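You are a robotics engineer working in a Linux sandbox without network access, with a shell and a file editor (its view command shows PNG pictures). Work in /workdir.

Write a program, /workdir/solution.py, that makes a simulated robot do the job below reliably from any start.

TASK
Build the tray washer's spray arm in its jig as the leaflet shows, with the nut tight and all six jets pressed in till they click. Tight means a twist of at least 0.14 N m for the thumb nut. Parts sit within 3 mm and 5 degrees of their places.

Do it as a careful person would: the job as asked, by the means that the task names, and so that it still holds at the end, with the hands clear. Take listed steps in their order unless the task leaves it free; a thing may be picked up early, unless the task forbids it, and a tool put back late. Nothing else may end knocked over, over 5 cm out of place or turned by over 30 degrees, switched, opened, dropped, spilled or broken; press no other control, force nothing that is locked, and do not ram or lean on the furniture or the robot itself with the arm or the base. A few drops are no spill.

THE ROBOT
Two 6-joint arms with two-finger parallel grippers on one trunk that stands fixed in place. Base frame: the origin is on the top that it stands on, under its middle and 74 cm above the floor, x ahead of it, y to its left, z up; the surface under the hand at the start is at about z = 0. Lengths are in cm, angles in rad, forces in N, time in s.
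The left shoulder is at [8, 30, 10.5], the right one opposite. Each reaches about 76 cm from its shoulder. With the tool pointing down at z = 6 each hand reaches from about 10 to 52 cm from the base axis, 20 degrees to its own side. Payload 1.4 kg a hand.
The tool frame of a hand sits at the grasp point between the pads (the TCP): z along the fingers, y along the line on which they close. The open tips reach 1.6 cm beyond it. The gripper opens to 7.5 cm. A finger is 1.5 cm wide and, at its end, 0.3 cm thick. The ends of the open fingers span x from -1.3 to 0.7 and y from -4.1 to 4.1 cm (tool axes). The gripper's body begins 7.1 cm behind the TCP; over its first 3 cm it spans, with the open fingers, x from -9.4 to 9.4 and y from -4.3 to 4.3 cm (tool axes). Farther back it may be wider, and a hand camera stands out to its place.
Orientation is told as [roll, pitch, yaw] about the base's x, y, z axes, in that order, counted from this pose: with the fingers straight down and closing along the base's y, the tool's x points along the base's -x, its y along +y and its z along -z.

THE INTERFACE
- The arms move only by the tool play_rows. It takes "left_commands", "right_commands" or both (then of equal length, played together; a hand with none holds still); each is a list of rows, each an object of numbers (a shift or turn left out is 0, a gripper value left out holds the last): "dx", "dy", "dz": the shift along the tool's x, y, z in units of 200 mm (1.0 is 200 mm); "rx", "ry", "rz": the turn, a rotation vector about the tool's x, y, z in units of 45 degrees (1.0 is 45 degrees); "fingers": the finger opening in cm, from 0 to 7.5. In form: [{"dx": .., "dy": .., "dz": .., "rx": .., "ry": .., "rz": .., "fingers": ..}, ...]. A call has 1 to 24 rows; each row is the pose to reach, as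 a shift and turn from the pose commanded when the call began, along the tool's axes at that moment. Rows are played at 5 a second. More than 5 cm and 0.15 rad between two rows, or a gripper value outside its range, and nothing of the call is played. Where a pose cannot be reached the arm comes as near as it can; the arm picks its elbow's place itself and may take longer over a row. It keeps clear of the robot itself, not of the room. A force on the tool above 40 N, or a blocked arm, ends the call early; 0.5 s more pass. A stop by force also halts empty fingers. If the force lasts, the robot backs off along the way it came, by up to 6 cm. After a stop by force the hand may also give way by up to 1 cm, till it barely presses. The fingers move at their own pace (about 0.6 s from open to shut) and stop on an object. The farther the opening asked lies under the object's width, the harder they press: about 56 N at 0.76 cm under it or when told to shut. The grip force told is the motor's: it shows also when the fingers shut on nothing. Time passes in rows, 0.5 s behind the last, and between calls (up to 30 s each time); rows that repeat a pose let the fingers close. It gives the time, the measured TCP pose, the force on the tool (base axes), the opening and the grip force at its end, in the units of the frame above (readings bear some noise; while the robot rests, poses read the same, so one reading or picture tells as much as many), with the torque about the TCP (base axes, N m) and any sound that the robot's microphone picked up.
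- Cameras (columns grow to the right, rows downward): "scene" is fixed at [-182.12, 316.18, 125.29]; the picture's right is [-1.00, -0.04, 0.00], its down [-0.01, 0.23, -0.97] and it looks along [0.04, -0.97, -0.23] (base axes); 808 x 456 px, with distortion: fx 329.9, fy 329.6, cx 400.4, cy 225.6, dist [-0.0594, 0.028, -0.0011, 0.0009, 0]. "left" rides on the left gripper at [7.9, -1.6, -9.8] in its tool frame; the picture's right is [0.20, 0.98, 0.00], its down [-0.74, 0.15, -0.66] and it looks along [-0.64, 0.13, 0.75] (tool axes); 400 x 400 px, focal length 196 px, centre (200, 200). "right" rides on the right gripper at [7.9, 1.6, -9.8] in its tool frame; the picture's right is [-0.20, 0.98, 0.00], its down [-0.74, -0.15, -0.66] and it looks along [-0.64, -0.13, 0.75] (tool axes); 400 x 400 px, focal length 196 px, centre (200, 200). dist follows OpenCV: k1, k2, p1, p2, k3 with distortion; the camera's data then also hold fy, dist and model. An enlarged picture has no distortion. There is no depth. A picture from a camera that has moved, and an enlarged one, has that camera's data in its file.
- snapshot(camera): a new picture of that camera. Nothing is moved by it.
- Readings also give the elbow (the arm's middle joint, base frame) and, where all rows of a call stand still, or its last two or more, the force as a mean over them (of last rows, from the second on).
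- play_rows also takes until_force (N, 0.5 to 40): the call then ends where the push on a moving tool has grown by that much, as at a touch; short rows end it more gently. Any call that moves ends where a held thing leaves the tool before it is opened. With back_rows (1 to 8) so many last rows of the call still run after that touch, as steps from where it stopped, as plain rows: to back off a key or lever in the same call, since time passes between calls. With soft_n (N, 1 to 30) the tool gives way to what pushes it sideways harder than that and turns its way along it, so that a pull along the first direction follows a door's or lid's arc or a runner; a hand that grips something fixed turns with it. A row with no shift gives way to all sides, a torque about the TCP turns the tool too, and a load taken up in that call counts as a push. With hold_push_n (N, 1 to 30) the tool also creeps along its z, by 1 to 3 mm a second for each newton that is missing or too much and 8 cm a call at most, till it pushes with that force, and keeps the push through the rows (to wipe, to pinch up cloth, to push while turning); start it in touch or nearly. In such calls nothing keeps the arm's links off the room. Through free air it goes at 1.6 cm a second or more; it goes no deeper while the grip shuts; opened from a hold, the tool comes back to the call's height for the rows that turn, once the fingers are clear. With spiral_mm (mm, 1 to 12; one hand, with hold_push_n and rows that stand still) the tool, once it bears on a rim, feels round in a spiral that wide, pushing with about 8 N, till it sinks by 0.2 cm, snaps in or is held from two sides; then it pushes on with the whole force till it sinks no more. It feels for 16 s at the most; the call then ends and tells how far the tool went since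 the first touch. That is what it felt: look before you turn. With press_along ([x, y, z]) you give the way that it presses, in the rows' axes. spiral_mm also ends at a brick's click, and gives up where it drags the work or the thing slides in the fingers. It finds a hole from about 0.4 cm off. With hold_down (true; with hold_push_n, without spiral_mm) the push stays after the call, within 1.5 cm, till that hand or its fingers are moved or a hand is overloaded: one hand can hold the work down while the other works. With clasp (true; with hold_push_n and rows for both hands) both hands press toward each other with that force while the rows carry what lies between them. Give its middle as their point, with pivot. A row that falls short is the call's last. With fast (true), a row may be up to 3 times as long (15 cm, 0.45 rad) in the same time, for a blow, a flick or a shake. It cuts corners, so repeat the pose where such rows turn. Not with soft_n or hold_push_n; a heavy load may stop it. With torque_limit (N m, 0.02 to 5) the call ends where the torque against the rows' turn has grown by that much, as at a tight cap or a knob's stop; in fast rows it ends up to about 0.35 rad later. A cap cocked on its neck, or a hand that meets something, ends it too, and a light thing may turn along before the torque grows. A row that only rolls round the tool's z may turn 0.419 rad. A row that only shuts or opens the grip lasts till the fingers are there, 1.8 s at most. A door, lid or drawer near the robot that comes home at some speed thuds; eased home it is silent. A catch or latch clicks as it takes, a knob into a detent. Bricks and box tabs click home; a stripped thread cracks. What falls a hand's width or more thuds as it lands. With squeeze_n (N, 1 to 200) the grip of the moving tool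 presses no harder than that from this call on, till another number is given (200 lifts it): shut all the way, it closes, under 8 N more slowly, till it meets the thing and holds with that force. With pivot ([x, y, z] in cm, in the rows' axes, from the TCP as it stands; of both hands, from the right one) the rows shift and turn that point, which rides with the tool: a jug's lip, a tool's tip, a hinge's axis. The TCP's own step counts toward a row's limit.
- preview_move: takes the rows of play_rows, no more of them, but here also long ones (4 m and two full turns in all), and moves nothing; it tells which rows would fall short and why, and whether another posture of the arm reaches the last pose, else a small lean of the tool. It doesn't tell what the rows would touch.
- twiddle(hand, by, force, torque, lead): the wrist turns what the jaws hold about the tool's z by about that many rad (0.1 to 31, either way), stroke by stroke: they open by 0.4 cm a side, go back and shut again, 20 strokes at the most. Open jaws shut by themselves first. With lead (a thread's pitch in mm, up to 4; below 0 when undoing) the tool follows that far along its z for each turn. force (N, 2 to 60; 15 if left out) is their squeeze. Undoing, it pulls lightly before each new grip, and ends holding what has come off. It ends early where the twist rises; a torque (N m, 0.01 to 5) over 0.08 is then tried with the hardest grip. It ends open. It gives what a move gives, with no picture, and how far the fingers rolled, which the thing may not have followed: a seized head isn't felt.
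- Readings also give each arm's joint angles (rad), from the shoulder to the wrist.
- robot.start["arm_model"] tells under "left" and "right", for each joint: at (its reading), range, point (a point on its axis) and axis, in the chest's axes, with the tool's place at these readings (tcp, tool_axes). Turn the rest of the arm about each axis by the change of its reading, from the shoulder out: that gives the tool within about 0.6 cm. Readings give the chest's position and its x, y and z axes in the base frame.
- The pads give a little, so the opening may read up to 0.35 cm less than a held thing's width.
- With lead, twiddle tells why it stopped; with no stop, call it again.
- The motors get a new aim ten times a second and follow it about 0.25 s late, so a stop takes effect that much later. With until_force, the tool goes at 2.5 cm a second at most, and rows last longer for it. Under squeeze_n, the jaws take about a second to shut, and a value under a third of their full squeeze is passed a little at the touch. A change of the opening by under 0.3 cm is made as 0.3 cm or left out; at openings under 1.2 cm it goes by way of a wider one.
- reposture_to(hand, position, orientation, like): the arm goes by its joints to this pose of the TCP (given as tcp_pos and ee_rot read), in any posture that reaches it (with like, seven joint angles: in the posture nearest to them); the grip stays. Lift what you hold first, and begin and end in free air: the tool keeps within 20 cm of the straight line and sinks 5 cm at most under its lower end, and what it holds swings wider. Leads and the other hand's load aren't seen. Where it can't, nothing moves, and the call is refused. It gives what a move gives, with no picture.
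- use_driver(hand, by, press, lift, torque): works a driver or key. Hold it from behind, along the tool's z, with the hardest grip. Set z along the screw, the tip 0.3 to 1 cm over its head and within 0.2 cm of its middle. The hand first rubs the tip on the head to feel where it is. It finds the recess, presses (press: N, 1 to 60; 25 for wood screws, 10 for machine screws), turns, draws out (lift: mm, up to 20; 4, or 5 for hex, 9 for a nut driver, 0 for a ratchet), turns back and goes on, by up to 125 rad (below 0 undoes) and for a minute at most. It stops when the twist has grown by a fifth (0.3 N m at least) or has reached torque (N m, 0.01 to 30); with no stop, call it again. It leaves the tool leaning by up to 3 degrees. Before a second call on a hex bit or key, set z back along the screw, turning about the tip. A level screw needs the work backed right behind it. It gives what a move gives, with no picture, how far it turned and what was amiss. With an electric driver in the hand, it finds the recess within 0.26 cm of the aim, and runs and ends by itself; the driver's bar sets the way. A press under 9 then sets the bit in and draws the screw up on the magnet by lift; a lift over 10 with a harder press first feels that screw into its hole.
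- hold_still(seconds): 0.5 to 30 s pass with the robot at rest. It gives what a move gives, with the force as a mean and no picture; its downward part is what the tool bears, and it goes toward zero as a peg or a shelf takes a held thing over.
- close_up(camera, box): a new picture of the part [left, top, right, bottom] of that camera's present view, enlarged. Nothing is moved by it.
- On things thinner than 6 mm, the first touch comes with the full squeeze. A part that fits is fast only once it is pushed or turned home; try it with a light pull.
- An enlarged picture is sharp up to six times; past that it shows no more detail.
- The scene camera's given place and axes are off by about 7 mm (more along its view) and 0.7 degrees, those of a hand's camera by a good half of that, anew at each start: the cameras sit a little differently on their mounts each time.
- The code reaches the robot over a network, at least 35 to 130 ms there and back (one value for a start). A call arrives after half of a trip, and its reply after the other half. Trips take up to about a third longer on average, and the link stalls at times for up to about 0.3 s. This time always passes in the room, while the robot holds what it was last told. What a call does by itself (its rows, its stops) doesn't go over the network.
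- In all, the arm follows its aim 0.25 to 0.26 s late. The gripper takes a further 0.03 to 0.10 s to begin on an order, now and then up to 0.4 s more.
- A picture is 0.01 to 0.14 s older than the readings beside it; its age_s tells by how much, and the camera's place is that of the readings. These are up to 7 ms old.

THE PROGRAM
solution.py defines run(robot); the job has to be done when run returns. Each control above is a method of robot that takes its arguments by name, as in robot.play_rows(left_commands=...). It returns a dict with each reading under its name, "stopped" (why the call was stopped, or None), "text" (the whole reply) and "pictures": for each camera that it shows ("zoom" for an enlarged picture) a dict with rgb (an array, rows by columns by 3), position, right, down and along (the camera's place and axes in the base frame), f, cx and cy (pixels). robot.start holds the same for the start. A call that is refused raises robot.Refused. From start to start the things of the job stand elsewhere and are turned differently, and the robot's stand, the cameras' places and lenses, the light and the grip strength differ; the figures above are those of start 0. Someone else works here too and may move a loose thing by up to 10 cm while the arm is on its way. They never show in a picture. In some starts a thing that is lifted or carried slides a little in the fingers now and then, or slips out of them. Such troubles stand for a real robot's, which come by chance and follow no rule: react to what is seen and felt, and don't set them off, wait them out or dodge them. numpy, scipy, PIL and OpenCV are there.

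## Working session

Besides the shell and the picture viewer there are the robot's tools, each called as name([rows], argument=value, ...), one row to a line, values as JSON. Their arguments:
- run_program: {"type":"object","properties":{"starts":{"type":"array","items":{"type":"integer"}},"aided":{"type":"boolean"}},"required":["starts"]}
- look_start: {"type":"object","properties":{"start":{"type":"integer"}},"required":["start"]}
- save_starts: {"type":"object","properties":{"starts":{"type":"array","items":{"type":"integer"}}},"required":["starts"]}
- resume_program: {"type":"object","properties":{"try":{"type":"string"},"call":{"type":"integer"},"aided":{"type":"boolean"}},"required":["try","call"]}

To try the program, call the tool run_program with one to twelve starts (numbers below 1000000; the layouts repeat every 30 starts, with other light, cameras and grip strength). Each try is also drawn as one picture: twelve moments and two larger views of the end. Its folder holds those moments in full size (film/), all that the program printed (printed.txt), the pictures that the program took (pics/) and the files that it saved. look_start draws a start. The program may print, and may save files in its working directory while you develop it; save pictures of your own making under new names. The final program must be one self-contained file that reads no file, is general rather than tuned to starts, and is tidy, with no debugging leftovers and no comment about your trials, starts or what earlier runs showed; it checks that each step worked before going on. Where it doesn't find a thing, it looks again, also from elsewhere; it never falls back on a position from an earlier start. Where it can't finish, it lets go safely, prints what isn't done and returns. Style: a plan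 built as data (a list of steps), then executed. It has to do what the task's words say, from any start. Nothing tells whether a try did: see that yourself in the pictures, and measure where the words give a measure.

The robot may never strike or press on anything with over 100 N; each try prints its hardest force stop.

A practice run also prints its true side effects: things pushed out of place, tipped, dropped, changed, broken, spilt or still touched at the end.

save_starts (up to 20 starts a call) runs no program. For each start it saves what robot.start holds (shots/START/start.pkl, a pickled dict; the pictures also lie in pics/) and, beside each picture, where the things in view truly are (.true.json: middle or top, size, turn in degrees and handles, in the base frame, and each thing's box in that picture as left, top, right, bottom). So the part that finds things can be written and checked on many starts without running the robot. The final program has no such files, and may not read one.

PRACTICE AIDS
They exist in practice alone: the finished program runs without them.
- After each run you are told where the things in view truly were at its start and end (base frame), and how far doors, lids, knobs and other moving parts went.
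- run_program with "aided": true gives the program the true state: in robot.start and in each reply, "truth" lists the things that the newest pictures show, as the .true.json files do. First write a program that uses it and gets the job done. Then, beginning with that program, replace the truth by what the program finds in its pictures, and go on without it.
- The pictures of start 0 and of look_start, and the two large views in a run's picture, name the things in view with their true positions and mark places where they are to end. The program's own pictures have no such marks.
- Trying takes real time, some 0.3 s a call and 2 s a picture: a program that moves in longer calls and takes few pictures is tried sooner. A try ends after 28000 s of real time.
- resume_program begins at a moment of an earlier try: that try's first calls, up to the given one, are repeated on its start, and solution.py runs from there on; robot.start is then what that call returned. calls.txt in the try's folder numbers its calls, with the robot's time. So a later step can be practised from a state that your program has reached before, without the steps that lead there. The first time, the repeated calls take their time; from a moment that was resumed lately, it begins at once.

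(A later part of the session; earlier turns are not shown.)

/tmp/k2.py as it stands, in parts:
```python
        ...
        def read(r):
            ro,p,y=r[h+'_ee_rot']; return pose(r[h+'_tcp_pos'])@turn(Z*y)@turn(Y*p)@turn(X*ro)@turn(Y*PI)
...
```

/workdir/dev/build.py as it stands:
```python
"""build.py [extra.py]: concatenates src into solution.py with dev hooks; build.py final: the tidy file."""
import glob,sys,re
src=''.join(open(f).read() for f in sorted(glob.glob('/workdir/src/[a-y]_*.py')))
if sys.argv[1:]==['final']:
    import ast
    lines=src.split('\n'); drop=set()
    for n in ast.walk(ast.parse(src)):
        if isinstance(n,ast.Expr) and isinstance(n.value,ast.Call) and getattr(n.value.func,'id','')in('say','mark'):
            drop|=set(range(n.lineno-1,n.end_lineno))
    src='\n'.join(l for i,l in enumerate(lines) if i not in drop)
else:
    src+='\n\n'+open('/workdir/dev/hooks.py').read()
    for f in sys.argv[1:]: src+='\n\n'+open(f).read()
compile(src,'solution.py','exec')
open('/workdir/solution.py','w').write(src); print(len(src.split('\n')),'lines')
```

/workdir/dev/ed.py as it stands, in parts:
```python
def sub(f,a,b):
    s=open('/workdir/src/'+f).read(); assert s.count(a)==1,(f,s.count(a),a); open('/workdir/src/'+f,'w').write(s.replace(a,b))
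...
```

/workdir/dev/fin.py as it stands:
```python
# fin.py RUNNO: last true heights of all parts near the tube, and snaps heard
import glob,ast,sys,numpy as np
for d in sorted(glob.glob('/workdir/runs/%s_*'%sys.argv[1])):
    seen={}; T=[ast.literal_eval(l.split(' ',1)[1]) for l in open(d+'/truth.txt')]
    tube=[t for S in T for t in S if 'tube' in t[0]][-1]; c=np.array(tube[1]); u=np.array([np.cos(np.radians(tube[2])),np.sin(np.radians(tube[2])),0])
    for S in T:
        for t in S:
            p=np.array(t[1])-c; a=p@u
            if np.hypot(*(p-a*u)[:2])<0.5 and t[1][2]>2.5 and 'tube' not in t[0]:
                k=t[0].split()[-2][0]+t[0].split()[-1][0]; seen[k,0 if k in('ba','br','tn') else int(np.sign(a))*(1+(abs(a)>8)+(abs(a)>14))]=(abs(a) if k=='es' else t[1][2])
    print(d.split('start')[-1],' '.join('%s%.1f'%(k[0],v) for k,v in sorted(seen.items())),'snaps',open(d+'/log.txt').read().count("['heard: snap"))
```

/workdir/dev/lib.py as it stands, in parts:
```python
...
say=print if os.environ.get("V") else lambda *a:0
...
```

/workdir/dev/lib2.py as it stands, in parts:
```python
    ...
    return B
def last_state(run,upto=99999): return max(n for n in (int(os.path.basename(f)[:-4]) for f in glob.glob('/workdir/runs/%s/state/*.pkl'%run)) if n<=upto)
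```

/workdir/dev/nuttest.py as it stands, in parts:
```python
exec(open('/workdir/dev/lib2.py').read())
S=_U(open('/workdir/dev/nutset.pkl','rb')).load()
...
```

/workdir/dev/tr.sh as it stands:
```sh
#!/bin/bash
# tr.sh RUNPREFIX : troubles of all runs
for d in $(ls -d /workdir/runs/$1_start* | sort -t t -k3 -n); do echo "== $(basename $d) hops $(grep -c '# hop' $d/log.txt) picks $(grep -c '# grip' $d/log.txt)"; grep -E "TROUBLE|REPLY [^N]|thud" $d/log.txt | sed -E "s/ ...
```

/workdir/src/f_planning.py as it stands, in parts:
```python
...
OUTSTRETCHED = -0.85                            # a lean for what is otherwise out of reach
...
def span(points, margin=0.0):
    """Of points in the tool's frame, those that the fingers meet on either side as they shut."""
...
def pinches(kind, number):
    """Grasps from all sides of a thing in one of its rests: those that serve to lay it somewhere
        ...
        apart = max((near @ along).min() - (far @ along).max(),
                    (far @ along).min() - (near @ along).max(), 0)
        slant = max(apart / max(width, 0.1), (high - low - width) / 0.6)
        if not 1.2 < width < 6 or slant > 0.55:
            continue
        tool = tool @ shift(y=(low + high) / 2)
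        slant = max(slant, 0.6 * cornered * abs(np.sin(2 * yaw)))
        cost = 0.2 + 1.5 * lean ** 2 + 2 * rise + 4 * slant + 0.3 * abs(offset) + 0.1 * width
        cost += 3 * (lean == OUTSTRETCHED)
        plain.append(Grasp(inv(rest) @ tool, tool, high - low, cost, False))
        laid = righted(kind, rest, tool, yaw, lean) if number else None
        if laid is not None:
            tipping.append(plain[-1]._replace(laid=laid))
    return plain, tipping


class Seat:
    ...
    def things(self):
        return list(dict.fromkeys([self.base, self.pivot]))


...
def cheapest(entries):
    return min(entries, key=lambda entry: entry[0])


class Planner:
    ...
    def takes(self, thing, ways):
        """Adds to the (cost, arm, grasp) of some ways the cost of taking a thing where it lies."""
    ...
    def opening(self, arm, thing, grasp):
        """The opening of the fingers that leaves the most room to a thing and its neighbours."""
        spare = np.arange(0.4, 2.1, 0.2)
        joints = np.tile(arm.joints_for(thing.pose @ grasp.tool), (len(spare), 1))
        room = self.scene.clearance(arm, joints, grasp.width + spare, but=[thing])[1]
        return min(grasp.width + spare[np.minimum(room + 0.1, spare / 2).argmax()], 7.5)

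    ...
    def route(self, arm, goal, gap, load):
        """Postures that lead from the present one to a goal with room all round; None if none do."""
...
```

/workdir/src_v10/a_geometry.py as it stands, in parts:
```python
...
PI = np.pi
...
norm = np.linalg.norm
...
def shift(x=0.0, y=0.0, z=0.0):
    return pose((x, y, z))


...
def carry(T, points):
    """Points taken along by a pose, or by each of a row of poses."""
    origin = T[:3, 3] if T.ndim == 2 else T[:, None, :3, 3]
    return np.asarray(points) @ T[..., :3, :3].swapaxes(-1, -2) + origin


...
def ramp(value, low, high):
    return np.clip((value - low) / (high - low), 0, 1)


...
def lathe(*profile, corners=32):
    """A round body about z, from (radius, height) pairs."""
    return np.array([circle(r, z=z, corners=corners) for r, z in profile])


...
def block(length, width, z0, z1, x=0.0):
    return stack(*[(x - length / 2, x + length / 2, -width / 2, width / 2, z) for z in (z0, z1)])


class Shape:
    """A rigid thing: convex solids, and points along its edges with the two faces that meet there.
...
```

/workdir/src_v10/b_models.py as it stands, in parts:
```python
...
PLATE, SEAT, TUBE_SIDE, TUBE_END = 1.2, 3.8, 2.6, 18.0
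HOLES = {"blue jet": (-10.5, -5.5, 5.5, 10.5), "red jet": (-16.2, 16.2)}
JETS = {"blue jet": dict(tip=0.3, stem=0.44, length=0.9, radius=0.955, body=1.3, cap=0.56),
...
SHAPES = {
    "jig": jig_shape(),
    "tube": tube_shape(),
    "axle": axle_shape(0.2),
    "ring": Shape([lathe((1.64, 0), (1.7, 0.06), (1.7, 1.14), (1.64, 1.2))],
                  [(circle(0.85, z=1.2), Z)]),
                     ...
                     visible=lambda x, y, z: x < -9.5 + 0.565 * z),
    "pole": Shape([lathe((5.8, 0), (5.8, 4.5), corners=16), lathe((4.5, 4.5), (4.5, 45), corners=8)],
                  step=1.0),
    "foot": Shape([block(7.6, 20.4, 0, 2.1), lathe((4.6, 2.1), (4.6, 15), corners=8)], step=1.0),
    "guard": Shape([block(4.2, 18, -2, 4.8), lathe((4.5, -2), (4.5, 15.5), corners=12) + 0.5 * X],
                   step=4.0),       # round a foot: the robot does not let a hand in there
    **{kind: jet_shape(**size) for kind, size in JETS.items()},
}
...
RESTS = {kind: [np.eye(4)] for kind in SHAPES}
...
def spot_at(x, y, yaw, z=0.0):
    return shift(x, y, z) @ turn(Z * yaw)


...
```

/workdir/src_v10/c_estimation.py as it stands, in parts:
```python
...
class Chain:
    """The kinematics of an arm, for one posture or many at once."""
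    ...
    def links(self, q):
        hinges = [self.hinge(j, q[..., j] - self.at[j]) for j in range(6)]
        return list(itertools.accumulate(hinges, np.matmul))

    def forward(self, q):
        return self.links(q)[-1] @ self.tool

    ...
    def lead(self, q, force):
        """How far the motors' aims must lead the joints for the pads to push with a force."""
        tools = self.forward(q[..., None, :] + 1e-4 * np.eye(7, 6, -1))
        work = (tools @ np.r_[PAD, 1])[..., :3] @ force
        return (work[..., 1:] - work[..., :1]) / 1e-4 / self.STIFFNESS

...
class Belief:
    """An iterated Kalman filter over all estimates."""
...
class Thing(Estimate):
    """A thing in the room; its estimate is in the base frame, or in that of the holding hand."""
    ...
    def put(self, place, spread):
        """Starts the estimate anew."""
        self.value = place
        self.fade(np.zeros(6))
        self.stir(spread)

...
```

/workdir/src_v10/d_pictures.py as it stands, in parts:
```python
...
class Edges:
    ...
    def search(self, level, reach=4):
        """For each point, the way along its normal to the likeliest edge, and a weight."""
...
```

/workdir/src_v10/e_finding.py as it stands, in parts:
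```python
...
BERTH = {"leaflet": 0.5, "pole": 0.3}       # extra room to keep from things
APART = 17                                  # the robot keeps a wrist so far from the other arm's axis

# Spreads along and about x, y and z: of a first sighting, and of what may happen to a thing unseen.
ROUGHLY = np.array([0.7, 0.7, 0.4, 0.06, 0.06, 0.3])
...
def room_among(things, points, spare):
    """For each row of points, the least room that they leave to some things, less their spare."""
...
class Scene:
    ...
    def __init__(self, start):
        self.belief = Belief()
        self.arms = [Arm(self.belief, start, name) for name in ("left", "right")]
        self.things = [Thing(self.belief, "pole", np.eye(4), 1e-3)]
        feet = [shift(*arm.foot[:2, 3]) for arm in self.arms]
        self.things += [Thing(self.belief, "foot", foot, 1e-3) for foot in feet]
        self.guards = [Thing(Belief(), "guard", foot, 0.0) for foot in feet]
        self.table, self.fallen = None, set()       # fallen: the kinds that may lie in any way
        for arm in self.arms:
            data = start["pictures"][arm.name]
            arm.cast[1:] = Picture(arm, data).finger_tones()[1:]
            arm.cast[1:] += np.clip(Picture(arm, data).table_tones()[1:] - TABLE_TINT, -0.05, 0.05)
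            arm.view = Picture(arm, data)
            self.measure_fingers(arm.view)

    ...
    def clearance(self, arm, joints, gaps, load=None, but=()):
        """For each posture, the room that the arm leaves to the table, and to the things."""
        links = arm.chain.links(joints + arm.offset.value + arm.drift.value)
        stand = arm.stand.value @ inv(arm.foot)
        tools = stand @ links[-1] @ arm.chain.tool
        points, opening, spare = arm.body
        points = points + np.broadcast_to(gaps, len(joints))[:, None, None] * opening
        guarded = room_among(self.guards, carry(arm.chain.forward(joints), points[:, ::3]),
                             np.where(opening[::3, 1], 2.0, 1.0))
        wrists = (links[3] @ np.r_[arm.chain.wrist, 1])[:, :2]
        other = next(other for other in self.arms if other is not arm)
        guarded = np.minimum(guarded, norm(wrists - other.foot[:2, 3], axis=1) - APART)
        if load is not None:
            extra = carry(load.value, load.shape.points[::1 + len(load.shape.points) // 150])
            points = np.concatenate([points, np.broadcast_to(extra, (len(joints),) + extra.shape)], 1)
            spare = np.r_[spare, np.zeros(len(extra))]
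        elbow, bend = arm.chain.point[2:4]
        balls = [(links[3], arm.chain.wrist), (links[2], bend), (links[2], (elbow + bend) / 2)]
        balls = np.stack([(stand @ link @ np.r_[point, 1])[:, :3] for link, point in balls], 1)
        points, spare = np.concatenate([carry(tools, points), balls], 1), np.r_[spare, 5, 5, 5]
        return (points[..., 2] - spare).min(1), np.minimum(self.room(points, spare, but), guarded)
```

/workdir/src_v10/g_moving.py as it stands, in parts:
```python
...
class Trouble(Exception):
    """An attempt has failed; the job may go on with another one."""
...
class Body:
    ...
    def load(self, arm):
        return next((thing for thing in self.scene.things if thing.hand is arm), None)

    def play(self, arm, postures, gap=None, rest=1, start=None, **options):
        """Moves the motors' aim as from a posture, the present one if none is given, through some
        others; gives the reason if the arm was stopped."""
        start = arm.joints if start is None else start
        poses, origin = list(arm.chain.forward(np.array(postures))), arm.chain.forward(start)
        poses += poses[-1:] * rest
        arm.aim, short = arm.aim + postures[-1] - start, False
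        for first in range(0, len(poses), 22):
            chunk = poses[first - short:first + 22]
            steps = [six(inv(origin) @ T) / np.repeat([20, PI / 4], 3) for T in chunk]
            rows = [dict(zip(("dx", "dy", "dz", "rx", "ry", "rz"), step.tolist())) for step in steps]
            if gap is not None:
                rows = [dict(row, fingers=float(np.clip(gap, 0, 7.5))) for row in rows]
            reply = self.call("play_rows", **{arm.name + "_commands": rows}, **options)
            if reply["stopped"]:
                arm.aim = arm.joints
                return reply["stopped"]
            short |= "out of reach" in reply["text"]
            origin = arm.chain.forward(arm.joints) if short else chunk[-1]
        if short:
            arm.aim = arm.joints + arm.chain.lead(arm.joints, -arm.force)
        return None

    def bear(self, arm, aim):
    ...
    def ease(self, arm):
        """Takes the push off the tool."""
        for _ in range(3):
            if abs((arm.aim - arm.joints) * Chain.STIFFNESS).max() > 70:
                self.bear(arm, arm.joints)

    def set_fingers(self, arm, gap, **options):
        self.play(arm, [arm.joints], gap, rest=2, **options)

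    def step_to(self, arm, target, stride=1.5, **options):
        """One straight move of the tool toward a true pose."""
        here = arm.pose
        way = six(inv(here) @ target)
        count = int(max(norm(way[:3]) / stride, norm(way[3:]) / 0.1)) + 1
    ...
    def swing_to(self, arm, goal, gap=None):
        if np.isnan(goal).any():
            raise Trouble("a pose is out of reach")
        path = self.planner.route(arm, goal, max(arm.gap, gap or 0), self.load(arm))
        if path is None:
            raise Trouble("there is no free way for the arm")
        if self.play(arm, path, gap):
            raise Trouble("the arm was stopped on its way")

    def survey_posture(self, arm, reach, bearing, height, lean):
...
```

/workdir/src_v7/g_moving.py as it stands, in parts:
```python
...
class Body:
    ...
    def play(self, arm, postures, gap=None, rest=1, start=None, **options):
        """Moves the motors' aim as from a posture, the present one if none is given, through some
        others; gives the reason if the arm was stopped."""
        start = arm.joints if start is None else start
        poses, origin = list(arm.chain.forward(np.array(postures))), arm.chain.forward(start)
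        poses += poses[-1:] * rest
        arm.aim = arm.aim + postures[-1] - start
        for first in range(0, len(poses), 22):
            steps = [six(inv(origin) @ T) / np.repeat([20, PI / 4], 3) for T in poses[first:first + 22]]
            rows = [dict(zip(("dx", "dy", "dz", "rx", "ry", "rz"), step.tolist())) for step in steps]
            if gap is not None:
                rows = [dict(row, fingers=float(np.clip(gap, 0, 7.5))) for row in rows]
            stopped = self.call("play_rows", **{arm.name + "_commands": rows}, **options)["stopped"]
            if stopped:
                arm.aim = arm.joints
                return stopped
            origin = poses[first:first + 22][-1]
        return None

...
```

```bash
cd /workdir && cat > /tmp/e1.py <<'E'
exec(open('/workdir/dev/ed.py').read())
sub('b_models.py','''    "pole": Shape([lathe((5.8, 0), (5.8, 4.5), corners=16), lathe((4.5, 4.5), (4.5, 45), corners=8)],
                  step=1.0),
''','''    "pole": Shape([lathe((5.2, 0), (5.2, 5), (4.5, 7), (3.6, 11), (3.6, 45), corners=16)], step=1.0),
''')
sub('e_finding.py','''APART = 17                                  # the robot keeps a wrist so far from the other arm's axis
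''','''APART = 17                                  # the robot keeps a wrist so far from the other arm's axis
OFF_AXIS = 2                                # nearer to its own arm's axis a wrist cannot be steered
''')
sub('e_finding.py','''        guarded = room_among(self.guards, carry(arm.chain.forward(joints), points[:, ::3]),
                             np.where(opening[::3, 1], 2.0, 1.0))
        wrists = (links[3] @ np.r_[arm.chain.wrist, 1])[:, :2]
        other = next(other for other in self.arms if other is not arm)
        guarded = np.minimum(guarded, norm(wrists - other.foot[:2, 3], axis=1) - APART)
''','''        guarded = room_among(self.guards, carry(arm.chain.forward(joints), points[:, ::3]),
                             np.where(opening[::3, 1], 2.0, 1.0))
        wrists = (links[3] @ np.r_[arm.chain.wrist, 1])[:, :2]
        for other in self.arms:
            guarded = np.minimum(guarded, norm(wrists - other.foot[:2, 3], axis=1)
                                 - (OFF_AXIS if other is arm else APART))
''')
sub('e_finding.py','''        self.guards = [Thing(Belief(), "guard", foot, 0.0) for foot in feet]
''','''        self.guards = [Thing(Belief(), "foot guard", foot, 0.0) for foot in feet]
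        self.guards.append(Thing(Belief(), "pole guard", np.eye(4), 0.0))
''')
sub('b_models.py','''    "guard": Shape([block(4.2, 18, -2, 4.8), lathe((4.5, -2), (4.5, 15.5), corners=12) + 0.5 * X],
                   step=4.0),       # round a foot: the robot does not let a hand in there
''','''    # The robot keeps its hands, as they are read, 1 to 2 cm off these two.
    "foot guard": Shape([block(4.2, 18, -2, 4.8), lathe((4.5, -2), (4.5, 15.5), corners=12) + 0.5 * X],
                        step=4.0),
    "pole guard": Shape([lathe((3, -2), (3, 5), (1.5, 11), (1.5, 45), corners=12)], step=4.0),
''')
sub('g_moving.py','''        others; gives the reason if the arm was stopped."""''','''        others, as far as it can reach; gives the reason if the arm was stopped."""''')
sub('g_moving.py','''        arm.aim, short = arm.aim + postures[-1] - start, False
        for first in range(0, len(poses), 22):
            chunk = poses[first - short:first + 22]
''','''        arm.aim = arm.aim + postures[-1] - start
        for first in range(0, len(poses), 22):
            chunk = poses[first:first + 22]
''')
sub('g_moving.py','''            short |= "out of reach" in reply["text"]
            origin = arm.chain.forward(arm.joints) if short else chunk[-1]
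        if short:
            arm.aim = arm.joints + arm.chain.lead(arm.joints, -arm.force)
        return None
''','''            if "out of reach" in reply["text"]:
                arm.aim = arm.joints + arm.chain.lead(arm.joints, -arm.force)
                break
            origin = chunk[-1]
        return None
''')
sub('g_moving.py','''        path = self.planner.route(arm, goal, max(arm.gap, gap or 0), self.load(arm))
        if path is None:
            raise Trouble("there is no free way for the arm")
        if self.play(arm, path, gap):
            raise Trouble("the arm was stopped on its way")
''','''        for _ in range(3):
            path = self.planner.route(arm, goal, max(arm.gap, gap or 0), self.load(arm))
            if path is None:
                raise Trouble("there is no free way for the arm")
            if self.play(arm, path, gap):
                raise Trouble("the arm was stopped on its way")
            say("# swung", abs(arm.joints - goal).max())
            if abs(arm.joints - goal).max() < 0.25:
                return
        raise Trouble("the arm does not get to its goal")
''')
sub('f_planning.py','''        cost += 3 * (lean == OUTSTRETCHED)
''','''        deep = np.vstack(span(local, -0.4))[:, 1]
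        cost += 3 * (lean == OUTSTRETCHED) + 2.5 * ramp(width - np.ptp(deep) if len(deep) else 1, 0.1, 0.6)
''')
E
python /tmp/e1.py; cat dev/lib.py | head -20; cat dev/dumpplan.py | head -30
```

```text
import pickle,time,glob,sys,os,json
for f in sorted(glob.glob('/workdir/'+os.environ.get('SRC','src')+'/[a-y]_*.py')): exec(compile(open(f).read(),f,'exec'))
say=print if os.environ.get("V") else lambda *a:0
np.set_printoptions(precision=2,suppress=True,linewidth=200)
def draw(p,items,sc=1,gamma=.75):
    im=cv2.resize((255*(p.rgb/255.)**gamma).astype(np.uint8),None,fx=sc,fy=sc,interpolation=cv2.INTER_CUBIC)
    for S,T,bl in items:
        e=Edges(p,S,None,T,bl)
        for u in e.pixels: cv2.circle(im,tuple(np.round((u+0.5)*sc-0.5).astype(int)),0 if sc==1 else 1,(0,255,0),-1)
    return im
def save(ims,cols=1,f='/tmp/m.png',size=None):
    ims=[cv2.resize(i,(size,size*i.shape[0]//i.shape[1]),interpolation=cv2.INTER_AREA) if size else i for i in ims]
    while len(ims)%cols: ims.append(0*ims[0])
    cv2.imwrite(f,np.vstack([np.hstack(ims[i:i+cols]) for i in range(0,len(ims),cols)])[:,:,::-1])
def load(run):
    log=pickle.load(open(run+'/log.pkl','rb')); st=log[0][2]; B=Scene(st); A={a.name:a for a in B.arms}
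    P=[Picture(A[h],st['pictures'][h]) for h in A]; Zs=[]; truth={}
    for n,kw,r in log:
        if 'left_tcp_pos' in r:
            for a in A.values(): a.note(r)
# dumpplan.py RUN CALL: state at the first Fitter.take at or after a call
import sys
exec(open('/workdir/dev/replay.py').read())
run,upto=sys.argv[1],int(sys.argv[2]); _take=Fitter.take
def take(B,thing,seats):
    if B.robot.n<upto: return _take(B,thing,seats)
    _D['robot']=B.robot
    for a in B.arms: a.view.levels={}
    with open('/workdir/runs/%s/state/%d.pkl'%(run,B.robot.n),'wb') as f: _P(f).dump(B)
    print('dumped',B.robot.n); raise Halt
Fitter.take=take
replay(run,upto)
```

```bash
cd /workdir && cat >> dev/lib2.py <<'E'
_state=state
def state(run,call):
    SHAPES.setdefault('guard',SHAPES.get('foot guard'))
    B=_state(run,call)
    if 'pole guard' in SHAPES and len(B.scene.guards)==2: B.scene.guards.append(Thing(Belief(),'pole guard',np.eye(4),0.0))
    return B
E
cat > /tmp/p3.py <<'E'
exec(open('/workdir/dev/lib2.py').read())
for run in ('053_start110','053_start114'):
  n=sorted(int(os.path.basename(f)[:-4]) for f in glob.glob('/workdir/runs/%s/state/*.pkl'%run))[1]
  B=state(run,n); S=B.scene
  S.things=[t for t in S.things if t.kind in('pole','foot','jig','leaflet')]
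  for kind,rs in (('blue jet',(5.9,6.7,7.5,9)),('stopper',(7.5,9)),('nut',(6.8,8)),('ring',(7,8.5))):
    t=Thing(S.belief,kind,np.eye(4),0.1); S.things.append(t)
    plain=[(g.cost,a,g) for a in S.arms for g in pinches(kind,0)[0]]
    for r in rs:
        out=[]
        for b in (-0.6,0.3,1.3):
            for yaw in ((0,PI/2,PI) if kind in('blue jet','stopper') else (0,)):
                P=spot_at(r*np.cos(b),r*np.sin(b),b+yaw)@RESTS[kind][0]
                m=carry(P,t.shape.middle); P=shift(r*np.cos(b)-m[0],r*np.sin(b)-m[1])@P
                t.put(P,0.1); res='  -- '
                for sb in (0,4):
                    t.setbacks=sb; c=cheapest(B.planner.takes(t,plain))
                    if np.isfinite(c[0]): res='%4.1f%s'%(c[0],'*' if sb else ' '); break
                out.append(res)
        print(run,kind,r,' '.join(out),flush=True)
    S.things.pop()
E
(SRC=src_v10 timeout 560 python /tmp/p3.py > /tmp/o_old.txt 2>&1 &) ; timeout 560 python /tmp/p3.py > /tmp/o_new.txt 2>&1; sleep 5; cat /tmp/o_old.txt; echo; cat /tmp/o_new.txt
```

```text
053_start110 blue jet 5.9  7.5   8.1   7.6   7.0   7.4   7.1    --    --    -- 
053_start110 blue jet 6.7  1.8   1.9   1.8   1.9   2.0   2.0  12.2* 12.8* 13.0*
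053_start110 blue jet 7.5  1.4   1.5   1.4   1.1   1.2   1.1   8.0   8.4   7.1 
053_start110 blue jet 9  1.1   1.1   1.1   0.9   1.0   0.9   2.3   1.7   2.3 
053_start110 stopper 7.5  1.5   1.6   1.5   1.1   1.4   1.2   7.1   8.9   8.0 
053_start110 stopper 9  1.1   1.2   1.2   1.1   1.2   1.0   4.2   1.4   5.4 
053_start110 nut 6.8  2.0   1.9  10.8*
053_start110 nut 8  1.0   1.0   3.6 
053_start110 ring 7  1.6   1.4   8.9*
053_start110 ring 8.5  0.9   0.7   2.2 
053_start114 blue jet 5.9  7.8   8.4   7.9   7.0   7.4   7.1    --    --    -- 
053_start114 blue jet 6.7  2.1   2.2   2.2   1.7   1.8   1.7  10.6* 11.4*   -- 
053_start114 blue jet 7.5  1.6   1.7   1.6   1.1   1.2   1.1   5.4   5.1   5.4 
053_start114 blue jet 9  1.2   1.1   1.2   0.9   1.0   0.9   2.3   1.7   2.3 
053_start114 stopper 7.5  1.7   1.8   1.7   1.1   1.4   1.2   5.9*  8.1   5.5*
053_start114 stopper 9  1.1   1.3   1.2   1.1   1.2   1.0   3.3   1.4   4.6 
053_start114 nut 6.8  2.1   1.9   9.2*
053_start114 nut 8  1.1   1.0   3.1 
053_start114 ring 7  1.8   1.5   8.3*
053_start114 ring 8.5  0.9   0.9   1.6 

053_start110 blue jet 5.9  1.9   3.8   2.8   1.6   3.5   2.6  13.4* 13.1* 13.3*
053_start110 blue jet 6.7  1.4   1.5   1.4   1.1   1.2   1.1  10.7  11.4  10.1*
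053_start110 blue jet 7.5  1.3   1.4   1.3   0.9   1.0   0.9   5.1   5.4   6.8 
053_start110 blue jet 9  0.9   1.0   0.9   0.9   1.0   0.9   2.1   1.7   2.1 
053_start110 stopper 7.5  1.3   1.6   1.3   1.1   1.2   1.0   7.5   4.8   8.1 
053_start110 stopper 9  1.1   1.2   1.0   1.0   1.2   1.0   2.6   1.4   2.6 
053_start110 nut 6.8  1.4   1.2   8.0 
053_start110 nut 8  0.8   0.8   2.8 
053_start110 ring 7  1.4   1.2   7.0 
053_start110 ring 8.5  0.7   0.6   1.7 
053_start114 blue jet 5.9  4.8   7.0   6.5   2.2   3.8   3.7  15.3* 16.5*   -- 
053_start114 blue jet 6.7  2.4   3.4   3.6   1.2   1.3   1.3   6.7   7.0   7.3 
053_start114 blue jet 7.5  1.5   2.1   1.9   0.9   1.0   0.9   4.4   4.6   4.7 
053_start114 blue jet 9  1.0   1.0   1.0   0.9   1.0   0.9   2.1   1.7   2.1 
053_start114 stopper 7.5  1.3   1.8   1.3   1.1   1.2   1.0   6.0   4.3   8.9 
053_start114 stopper 9  1.1   1.3   1.1   1.0   1.2   1.0   2.5   1.4   2.5 
053_start114 nut 6.8  2.3   1.4   5.7 
053_start114 nut 8  0.8   0.8   1.5 
053_start114 ring 7  1.6   1.2   4.5 
053_start114 ring 8.5  0.7   0.6   1.0 
```

```bash
cd /workdir && cat > /tmp/p4.py <<'E'
exec(open('/workdir/dev/lib2.py').read())
say=lambda *a: print('     ',*a) if a[0]=='# route' else 0
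def J(run,call):
    for n in range(call,0,-1):
        l=LINES.get(n,'')
        m=re.search(r'left_joint angles: (\[.*?\])',l)
        if m: return np.array(eval(m.group(1)))[Chain.USED]
for run,a,b in (('047_start153',415,419),('047_start183',412,416),('053_start243',402,406),('041_start63',437,441),('053_start213',207,None),('041_start54',736,None)):
    LINES={int(l.split()[0]):l for l in open('/workdir/runs/%s/replies.txt'%run)}
    B=state(run,last_state(run,a)); arm=B.arms[0]
    if b is None:
        b=a+3
        while 'play_rows' in LINES[b+1][:20] or b<a+4: b+=1
    arm.joints=J(run,a); goal=J(run,b)
    t=time.time(); path=B.planner.route(arm,goal,7.5,None)
    def rad(q):
        w=(arm.chain.links(q)[3]@np.r_[arm.chain.wrist,1])[:,:2]; return norm(w-arm.foot[:2,3],axis=1)
    print(run,arm.joints,goal,None if path is None else (len(path),'min radial %.1f'%rad(path).min(),'top %.0f'%arm.chain.forward(path)[:,2,3].max()),'%.0fs'%(time.time()-t))
E
SRC=src_v10 python /tmp/p4.py; echo; python /tmp/p4.py
```

```text
      # route 11.8 30 3 [2.03 1.66]
047_start153 [ 0.68  0.33  1.5   1.27  1.56 -1.28] [ 2.19 -0.14  2.1   1.1   1.58 -0.59] (34, 'min radial 7.0', 'top 37') 0s
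      # route 13.4 57 3 [2.16 1.84]
047_start183 [ 0.67  0.34  1.48  1.27  1.56 -1.19] [ 2.2  -0.13  2.08  1.11  1.58 -0.57] (40, 'min radial 5.9', 'top 35') 0s
      # route 15.7 57 3 [2.18 1.64]
053_start243 [ 0.67  0.33  1.5   1.26  1.55 -1.25] [ 2.19 -0.13  2.08  1.11  1.58 -0.58] (43, 'min radial 0.2', 'top 38') 0s
      # route 21.7 106 3 [2.16 1.45]
041_start63 [ 0.67  0.35  1.46  1.28  1.56 -1.16] [ 2.19 -0.15  2.09  1.12  1.58 -0.58] (46, 'min radial 0.4', 'top 58') 1s
      # route 0.1 0 2 [3.46 3.01]
053_start213 [ 1.13 -0.06  2.05  1.1   1.56  1.88] [ 1.15 -0.07  2.06  1.09  1.56  1.9 ] (1, 'min radial 25.4', 'top 8') 0s
      # route 9.3 30 3 [0.57 2.64]
041_start54 [ 1.66 -0.2   2.33  1.12  1.69 -0.56] [1.19 0.18 1.77 1.12 1.57 1.58] (47, 'min radial 0.2', 'top 49') 0s

      # route 22.7 30 3 [2.03 2.19]
047_start153 [ 0.68  0.33  1.5   1.27  1.56 -1.28] [ 2.19 -0.14  2.1   1.1   1.58 -0.59] (39, 'min radial 8.3', 'top 46') 0s
      # route 23.2 30 3 [2.16 2.45]
047_start183 [ 0.67  0.34  1.48  1.27  1.56 -1.19] [ 2.2  -0.13  2.08  1.11  1.58 -0.57] (39, 'min radial 8.3', 'top 46') 0s
      # route 24.2 30 3 [2.18 2.21]
053_start243 [ 0.67  0.33  1.5   1.26  1.55 -1.25] [ 2.19 -0.13  2.08  1.11  1.58 -0.58] (39, 'min radial 8.2', 'top 46') 0s
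      # route 24.5 30 3 [2.16 2.05]
041_start63 [ 0.67  0.35  1.46  1.28  1.56 -1.16] [ 2.19 -0.15  2.09  1.12  1.58 -0.58] (39, 'min radial 7.8', 'top 46') 0s
      # route 0.1 0 2 [4.11 3.68]
053_start213 [ 1.13 -0.06  2.05  1.1   1.56  1.88] [ 1.15 -0.07  2.06  1.09  1.56  1.9 ] (1, 'min radial 25.4', 'top 8') 0s
      # route 10.1 30 3 [0.57 3.61]
041_start54 [ 1.66 -0.2   2.33  1.12  1.69 -0.56] [1.19 0.18 1.77 1.12 1.57 1.58] (50, 'min radial 5.5', 'top 37') 0s
```

```bash
cd /workdir && python dev/build.py && cp -r src src_v11
```

```text
2631 lines
```

run_program(starts=[124,273,144,98,99,130,131,132,133,134,135,136], aided=true)

```text
start 124: the program ran to its end; ended at 1404 s after 1121 calls; force stops 0; side effects: none; picture: runs/058_start124/film.png
truly, at the start (base frame, cm): brass axle middle [41.1, -35.1, 3.4], turned -12.0 degrees; spray tube middle [18.9, -50.1, 1.3], turned -1.0 degrees; end stopper middle [42.7, 7.6, 1.0], turned -24.0 degrees; end stopper middle [42.3, -20.7, 1.0], turned 114.0 degrees; leaflet middle [61.1, -15.7, 13.3], turned -95.0 degrees; jet holder middle [19.7, 9.6, 1.2], turned -90.0 degrees
truly, at the end (base frame, cm): spray tube middle [32.5, -21.0, 5.1], turned 90.0 degrees; end stopper middle [32.6, -38.2, 5.1], turned -90.0 degrees; red jet middle [32.6, -37.2, 6.4], turned -142.0 degrees; jet holder middle [19.7, 9.6, 1.2], turned -90.0 degrees
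The spray arm is built.

start 273: the program ran to its end; ended at 1490 s after 1170 calls; force stops 0; side effects: none; picture: runs/058_start273/film.png
truly, at the start (base frame, cm): spray tube middle [20.4, 23.7, 1.3], turned -149.0 degrees; end stopper middle [72.1, 27.6, 1.0], turned 78.0 degrees; blue jet middle [40.4, 42.7, 1.0], turned 30.0 degrees; blue jet middle [61.5, 33.4, 1.0], turned -97.0 degrees; blue jet middle [43.5, 20.6, 2.2], turned -99.0 degrees; blue jet middle [66.7, 23.4, 1.0], turned -4.0 degrees; red jet middle [42.9, 36.9, 1.1], turned 63.0 degrees; jet holder middle [54.8, 37.1, 1.2], turned -135.0 degrees; leaflet middle [60.1, -7.4, 13.3], turned -135.0 degrees
truly, at the end (base frame, cm): brass axle middle [36.4, 11.6, 4.6], turned -135.0 degrees; bearing ring middle [36.4, 11.7, 3.2], turned -35.0 degrees; spray tube middle [36.5, 11.7, 5.1], turned 45.0 degrees; end stopper middle [24.3, -0.5, 5.1], turned -135.0 degrees; thumb nut middle [36.4, 11.6, 7.3], turned -45.0 degrees; blue jet middle [40.3, 15.6, 6.9], turned 80.0 degrees; blue jet middle [43.9, 19.1, 6.9], turned 62.0 degrees; blue jet middle [32.6, 7.8, 6.9], turned 168.0 degrees; red jet middle [47.9, 23.2, 6.5], turned 104.0 degrees; red jet middle [25.1, 0.2, 6.5], turned 174.0 degrees; jet holder middle [54.8, 37.1, 1.2], turned -135.0 degrees
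The spray arm is built.

start 144: the program ran to its end; ended at 1236 s after 954 calls; force stops 0; side effects: none; picture: runs/058_start144/film.png
truly, at the start (base frame, cm): brass axle middle [35.7, -13.4, 3.4], turned 150.0 degrees; spray tube middle [10.6, -13.9, 1.3], turned 160.0 degrees; end stopper middle [35.7, -35.0, 1.0], turned 128.0 degrees; red jet middle [34.2, 16.7, 1.1], turned -174.0 degrees; red jet middle [36.9, 23.7, 1.1], turned -115.0 degrees; jet holder middle [22.5, 35.0, 1.2], turned -90.0 degrees; leaflet middle [53.5, -4.0, 13.3], turned -93.0 degrees
truly, at the end (base frame, cm): brass axle middle [27.5, 4.0, 4.6], turned 180.0 degrees; bearing ring middle [27.6, 3.9, 3.2], turned 147.0 degrees; spray tube middle [27.5, 3.9, 5.1], turned -90.0 degrees; end stopper middle [27.5, -13.3, 5.1], turned -90.0 degrees; blue jet middle [27.5, -1.6, 6.9], turned 172.0 degrees; blue jet middle [27.5, -6.6, 6.9], turned 9.0 degrees; red jet middle [27.6, -12.3, 6.4], turned 178.0 degrees; jet holder middle [22.5, 35.0, 1.2], turned -90.0 degrees
The spray arm is built.

start 98: the program ran to its end; ended at 1361 s after 1077 calls; force stops 0; side effects: none; picture: runs/058_start98/film.png
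truly, at the start (base frame, cm): brass axle middle [9.7, 4.9, 3.4], turned 171.0 degrees; spray tube middle [16.2, 15.5, 1.3], turned -88.0 degrees; end stopper middle [34.9, -15.1, 1.0], turned 110.0 degrees; thumb nut middle [41.0, -8.6, 0.8], turned 154.0 degrees; blue jet middle [34.0, 18.0, 2.2], turned 22.0 degrees; blue jet middle [45.2, 13.6, 1.0], turned -71.0 degrees; red jet middle [37.7, 25.0, 1.1], turned 137.0 degrees; jet holder middle [27.5, 40.0, 1.2], turned -90.0 degrees; leaflet middle [59.9, 13.1, 13.3], turned -89.0 degrees
truly, at the end (base frame, cm): brass axle middle [32.5, 9.0, 4.6], turned -90.0 degrees; bearing ring middle [32.5, 9.0, 3.2], turned 126.0 degrees; spray tube middle [32.5, 8.9, 5.1], turned -90.0 degrees; end stopper middle [32.6, -8.3, 5.1], turned -90.0 degrees; thumb nut middle [32.5, 9.0, 7.3], turned 166.0 degrees; blue jet middle [32.6, -1.6, 6.9], turned -178.0 degrees; blue jet middle [32.5, 3.4, 6.9], turned 153.0 degrees; red jet middle [32.6, -7.3, 6.5], turned 12.0 degrees; jet holder middle [27.5, 40.0, 1.2], turned -90.0 degrees
The spray arm is built.

start 99: the program ran to its end; ended at 1381 s after 1079 calls; force stops 0; side effects: none; picture: runs/058_start99/film.png
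truly, at the start (base frame, cm): bearing ring middle [48.9, -15.5, 0.6], turned -132.0 degrees; spray tube middle [20.2, 17.0, 1.3], turned -96.0 degrees; end stopper middle [43.2, 42.6, 1.0], turned -128.0 degrees; blue jet middle [41.1, 26.6, 1.0], turned -94.0 degrees; blue jet middle [41.7, 54.9, 1.0], turned -56.0 degrees; red jet middle [41.5, 49.8, 1.1], turned 16.0 degrees; leaflet middle [57.7, 14.3, 13.3], turned -102.0 degrees; jet holder middle [26.0, 49.5, 1.2], turned -94.0 degrees
truly, at the end (base frame, cm): brass axle middle [32.5, 19.0, 4.6], turned 91.0 degrees; bearing ring middle [32.6, 19.0, 3.2], turned -40.0 degrees; spray tube middle [32.5, 19.0, 5.1], turned 90.0 degrees; end stopper middle [32.5, 1.8, 5.1], turned -90.0 degrees; thumb nut middle [32.5, 19.0, 7.3], turned 41.0 degrees; blue jet middle [32.5, 8.5, 6.9], turned -178.0 degrees; blue jet middle [32.5, 13.5, 6.9], turned -136.0 degrees; blue jet middle [32.5, 24.5, 6.9], turned -180.0 degrees; red jet middle [32.5, 2.8, 6.5], turned -165.0 degrees; jet holder middle [26.0, 49.5, 1.2], turned -94.0 degrees
The spray arm is built.

start 130: the program ran to its end; ended at 1256 s after 958 calls; force stops 0; side effects: none; picture: runs/058_start130/film.png
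truly, at the start (base frame, cm): brass axle middle [41.0, -43.3, 3.4], turned 73.0 degrees; spray tube middle [18.2, -11.6, 1.3], turned -90.0 degrees; thumb nut middle [36.8, -21.4, 0.8], turned -9.0 degrees; blue jet middle [36.7, 20.3, 1.0], turned 135.0 degrees; jet holder middle [22.5, 20.0, 1.2], turned -90.0 degrees; leaflet middle [53.2, -10.6, 13.3], turned -87.0 degrees
truly, at the end (base frame, cm): brass axle middle [27.5, -11.0, 4.6], turned 90.0 degrees; bearing ring middle [27.5, -11.1, 3.2], turned -33.0 degrees; spray tube middle [27.5, -11.1, 5.1], turned -90.0 degrees; end stopper middle [27.4, 6.2, 5.1], turned 90.0 degrees; end stopper middle [27.6, -28.3, 5.1], turned -90.0 degrees; thumb nut middle [27.5, -11.0, 7.3], turned -126.0 degrees; blue jet middle [27.4, -0.6, 6.9], turned 82.0 degrees; blue jet middle [27.5, -5.6, 6.9], turned 180.0 degrees; red jet middle [27.6, -27.2, 6.4], turned -94.0 degrees; red jet middle [27.4, 5.1, 6.4], turned 104.0 degrees; jet holder middle [22.5, 20.0, 1.2], turned -90.0 degrees
The spray arm is built.

start 131: the program ran to its end; ended at 727 s after 555 calls; force stops 0; side effects: none; picture: runs/058_start131/film.png
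truly, at the start (base frame, cm): spray tube middle [22.4, 26.0, 1.3], turned 31.0 degrees; end stopper middle [33.4, -24.2, 1.0], turned 27.0 degrees; blue jet middle [68.1, 28.0, 1.0], turned 27.0 degrees; blue jet middle [48.0, 46.3, 1.0], turned -30.0 degrees; red jet middle [45.8, 9.0, 1.1], turned 117.0 degrees; red jet middle [65.4, 35.4, 1.1], turned 176.0 degrees; jet holder middle [54.8, 37.1, 1.2], turned -135.0 degrees; leaflet middle [63.9, 0.1, 13.3], turned -141.0 degrees
truly, at the end (base frame, cm): spray tube middle [36.4, 11.6, 5.1], turned -135.0 degrees; jet holder middle [54.8, 37.1, 1.2], turned -135.0 degrees
Stopped, as the nut is not where it seemed to be. Not done: put the thumb nut on; tighten the thumb nut; push an end stopper in; push an end stopper in; press a blue jet in; press a blue jet in; press a blue jet in; press a blue jet in; press a red jet in; press a red jet in; take the hands clear

start 132: the program ran to its end; ended at 1449 s after 1110 calls; force stops 0; side effects: none; picture: runs/058_start132/film.png
truly, at the start (base frame, cm): brass axle middle [29.8, -32.8, 3.4], turned 147.0 degrees; bearing ring middle [43.4, -28.2, 0.6], turned 62.0 degrees; spray tube middle [22.6, 4.5, 1.3], turned -90.0 degrees; blue jet middle [35.0, 22.7, 0.9], turned -82.0 degrees; red jet middle [47.7, 38.1, 1.1], turned 79.0 degrees; jet holder middle [32.3, 31.0, 1.2], turned -82.0 degrees; leaflet middle [60.3, -5.0, 13.3], turned -98.0 degrees
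truly, at the end (base frame, cm): spray tube middle [32.5, -1.1, 5.1], turned -90.0 degrees; end stopper middle [32.6, -18.3, 5.1], turned -90.0 degrees; red jet middle [32.6, -17.3, 6.5], turned 166.0 degrees; jet holder middle [32.3, 31.0, 1.2], turned -82.0 degrees
The spray arm is built.

start 133: the program ran to its end; ended at 1488 s after 1181 calls; force stops 0; side effects: none; picture: runs/058_start133/film.png
truly, at the start (base frame, cm): brass axle middle [34.1, -35.5, 3.4], turned -12.0 degrees; spray tube middle [18.6, -8.2, 1.3], turned -93.0 degrees; thumb nut middle [45.0, -41.7, 0.8], turned 24.0 degrees; blue jet middle [39.0, 14.7, 1.0], turned -110.0 degrees; blue jet middle [46.1, 18.3, 1.0], turned 40.0 degrees; red jet middle [38.7, 9.3, 1.1], turned 179.0 degrees; red jet middle [45.6, 27.1, 1.1], turned -110.0 degrees; jet holder middle [27.5, 20.0, 1.2], turned -90.0 degrees; leaflet middle [59.0, -11.3, 13.3], turned -91.0 degrees
truly, at the end (base frame, cm): spray tube middle [32.5, -11.0, 5.1], turned -90.0 degrees; end stopper middle [32.6, -28.2, 5.1], turned -90.0 degrees; red jet middle [32.6, -27.2, 6.5], turned -63.0 degrees; jet holder middle [27.5, 20.0, 1.2], turned -90.0 degrees
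The spray arm is built.

start 134: the program ran to its end; ended at 1255 s after 1012 calls; force stops 0; side effects: none; picture: runs/058_start134/film.png
truly, at the start (base frame, cm): bearing ring middle [46.8, -33.3, 0.6], turned 6.0 degrees; spray tube middle [15.4, -20.2, 1.3], turned 88.0 degrees; end stopper middle [36.6, -42.7, 1.0], turned -62.0 degrees; thumb nut middle [40.0, -13.5, 0.8], turned -169.0 degrees; blue jet middle [42.6, 22.2, 1.0], turned 70.0 degrees; blue jet middle [36.8, 21.7, 1.0], turned 10.0 degrees; jet holder middle [27.5, 20.0, 1.2], turned -90.0 degrees; leaflet middle [56.5, -3.7, 13.3], turned -80.0 degrees
truly, at the end (base frame, cm): brass axle middle [32.5, -11.0, 4.6], turned 0.0 degrees; bearing ring middle [32.5, -11.0, 3.2], turned -81.0 degrees; spray tube middle [32.5, -10.9, 5.1], turned 90.0 degrees; end stopper middle [32.5, -28.1, 5.1], turned -91.0 degrees; thumb nut middle [32.5, -11.0, 7.3], turned -47.0 degrees; blue jet middle [32.5, -16.4, 6.9], turned 158.0 degrees; blue jet middle [32.5, -0.4, 6.9], turned -143.0 degrees; blue jet middle [32.5, -5.4, 6.9], turned 135.0 degrees; red jet middle [32.5, -27.1, 6.4], turned -111.0 degrees; jet holder middle [27.5, 20.0, 1.2], turned -90.0 degrees
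The spray arm is built.

start 135: the program ran to its end; ended at 1421 s after 1141 calls; force stops 0; side effects: none; picture: runs/058_start135/film.png
truly, at the start (base frame, cm): spray tube middle [40.6, -0.5, 1.3], turned 86.0 degrees; thumb nut middle [36.3, -34.1, 0.8], turned 68.0 degrees; red jet middle [43.9, 28.2, 1.1], turned 95.0 degrees; jet holder middle [27.5, 40.0, 1.2], turned -90.0 degrees; leaflet middle [60.2, 13.2, 13.3], turned -93.0 degrees
truly, at the end (base frame, cm): brass axle middle [32.5, 9.0, 4.6], turned 0.0 degrees; bearing ring middle [32.5, 9.1, 3.2], turned 177.0 degrees; spray tube middle [32.5, 9.0, 5.1], turned 90.0 degrees; end stopper middle [32.4, 26.2, 5.1], turned 90.0 degrees; thumb nut middle [32.5, 9.0, 7.3], turned 23.0 degrees; blue jet middle [32.5, 3.5, 6.9], turned -177.0 degrees; blue jet middle [32.5, 14.5, 6.9], turned -162.0 degrees; blue jet middle [32.4, 19.5, 6.9], turned -121.0 degrees; red jet middle [32.4, 25.2, 6.4], turned 128.0 degrees; jet holder middle [27.5, 40.0, 1.2], turned -90.0 degrees
The spray arm is built.

start 136: the program ran to its end; ended at 1447 s after 1110 calls; force stops 0; side effects: none; picture: runs/058_start136/film.png
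truly, at the start (base frame, cm): brass axle middle [43.1, -35.1, 3.4], turned -137.0 degrees; bearing ring middle [38.0, -22.9, 0.6], turned -58.0 degrees; spray tube middle [22.4, -12.6, 1.3], turned -91.0 degrees; end stopper middle [43.7, -13.2, 1.0], turned 90.0 degrees; thumb nut middle [11.9, -2.6, 0.8], turned -17.0 degrees; blue jet middle [44.8, 23.8, 1.0], turned -21.0 degrees; blue jet middle [27.7, 20.2, 1.0], turned 134.0 degrees; blue jet middle [18.2, 8.0, 1.0], turned 176.0 degrees; blue jet middle [40.3, 12.9, 1.0], turned 120.0 degrees; red jet middle [43.4, 32.3, 1.1], turned 165.0 degrees; red jet middle [38.8, 2.9, 1.1], turned -39.0 degrees; jet holder middle [27.5, 30.0, 1.2], turned -90.0 degrees; leaflet middle [58.2, 9.6, 13.3], turned -90.0 degrees
truly, at the end (base frame, cm): brass axle middle [32.5, -1.1, 4.6], turned 0.0 degrees; bearing ring middle [32.4, -1.0, 3.2], turned -130.0 degrees; spray tube middle [32.5, -1.1, 5.1], turned -90.0 degrees; end stopper middle [32.5, 16.1, 5.1], turned 90.0 degrees; end stopper middle [32.5, -18.3, 5.1], turned -90.0 degrees; thumb nut middle [32.5, -1.1, 7.3], turned 29.0 degrees; blue jet middle [32.5, -6.6, 6.9], turned -135.0 degrees; blue jet middle [32.5, 9.4, 6.9], turned -128.0 degrees; blue jet middle [32.5, 4.4, 6.9], turned -152.0 degrees; blue jet middle [32.5, -11.6, 6.9], turned 137.0 degrees; red jet middle [32.5, -17.3, 6.4], turned 159.0 degrees; red jet middle [32.5, 15.1, 6.4], turned 51.0 degrees; jet holder middle [27.5, 30.0, 1.2], turned -90.0 degrees
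The spray arm is built.
```

```bash
cd /workdir; bash dev/tr.sh 058 2>/dev/null | cut -c1-200 | head -60; python dev/fin.py 058 | cut -c1-200
```

```text
== 058_start98 hops 0 picks 19
== 058_start99 hops 0 picks 19
== 058_start124 hops 0 picks 18
== 058_start130 hops 0 picks 17
== 058_start131 hops 0 picks 4
67 clear the jig 'the nut is not where it seemed to be'
269 put the thumb nut on 'the nut is not where it seemed to be' x8
== 058_start132 hops 0 picks 20
144 put the bearing ring over the axle 'the ring is not where it seemed to be'
495 push an end stopper in 'the hand does not get to the stopper'
519 REPLY stopped in row 21 (right hand): the held thing left the tool; the commanded pose is now the measured one []
519 push an end stopper in 'the arm was stopped on its way'
544 REPLY stopped in row 4 (left hand): the held thing left the tool; the commanded pose is now the measured one []
544 push an end stopper in 'the arm was stopped on its way'
== 058_start133 hops 3 picks 20
154 put the bearing ring over the axle 'the ring does not lie as expected'
157 put the bearing ring over the axle 'the ring is not where it seemed to be'
== 058_start134 hops 0 picks 17
== 058_start135 hops 0 picks 20
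== 058_start136 hops 2 picks 19
158 REPLY stopped in row 4 (right hand): the held thing left the tool; the commanded pose is now the measured one []
158 set the axle into the jig's pocket 'the arm was stopped on its way'
226 put the bearing ring over the axle 'the ring does not lie as expected'
229 put the bearing ring over the axle 'the ring is not where it seemed to be'
== 058_start144 hops 0 picks 16
== 058_start273 hops 0 picks 20
421 REPLY stopped in row 16 (left hand): the held thing left the tool; the commanded pose is now the measured one ['heard: thud']
421 push an end stopper in 'the arm was stopped on its way'
124 ba4.6 bj6.9 bj6.9 bj6.9 bj6.9 bj2.6 br3.2 es17.2 es17.2 rj6.4 rj6.4 tn7.3 snaps 6
130 ba4.6 bj6.9 bj6.9 bj6.9 bj6.9 br3.2 es17.3 es17.2 rj6.4 rj6.4 tn7.3 snaps 6
131 ba4.6 br3.2 snaps 0
132 ba4.6 bj6.9 bj6.9 bj6.9 bj6.9 br3.2 es17.2 es17.2 rj6.4 rj6.5 tn7.3 snaps 6
133 ba4.6 bj6.9 bj6.9 bj6.9 bj6.9 br3.2 es17.1 es17.2 rj6.4 rj6.5 tn7.3 snaps 6
134 ba4.6 bj6.9 bj6.9 bj6.9 bj6.9 br3.2 es17.2 es17.1 rj6.4 rj6.4 tn7.3 snaps 6
135 ba4.6 bj6.9 bj6.9 bj6.9 bj6.9 br3.2 es17.2 es17.2 rj6.5 rj6.4 tn7.3 snaps 6
136 ba4.6 bj6.9 bj6.9 bj6.9 bj6.9 br3.2 es17.2 es17.2 rj6.4 rj6.4 tn7.3 snaps 6
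144 ba4.6 bj6.9 bj6.9 bj6.9 bj6.9 br3.2 es17.2 es17.2 rj6.4 rj6.4 tn7.3 snaps 6
273 ba4.6 bj6.9 bj6.9 bj6.9 bj6.9 br3.2 es17.3 es17.0 rj6.5 rj6.5 tn7.3 snaps 6
98 ba4.6 bj12.6 bj6.9 bj6.9 bj6.9 bj6.9 br3.2 es17.2 es17.2 rj6.5 rj6.5 tn7.3 snaps 6
99 ba4.6 bj6.9 bj6.9 bj6.9 bj6.9 br3.2 es17.2 es17.2 rj6.5 rj6.5 tn7.3 snaps 6
```

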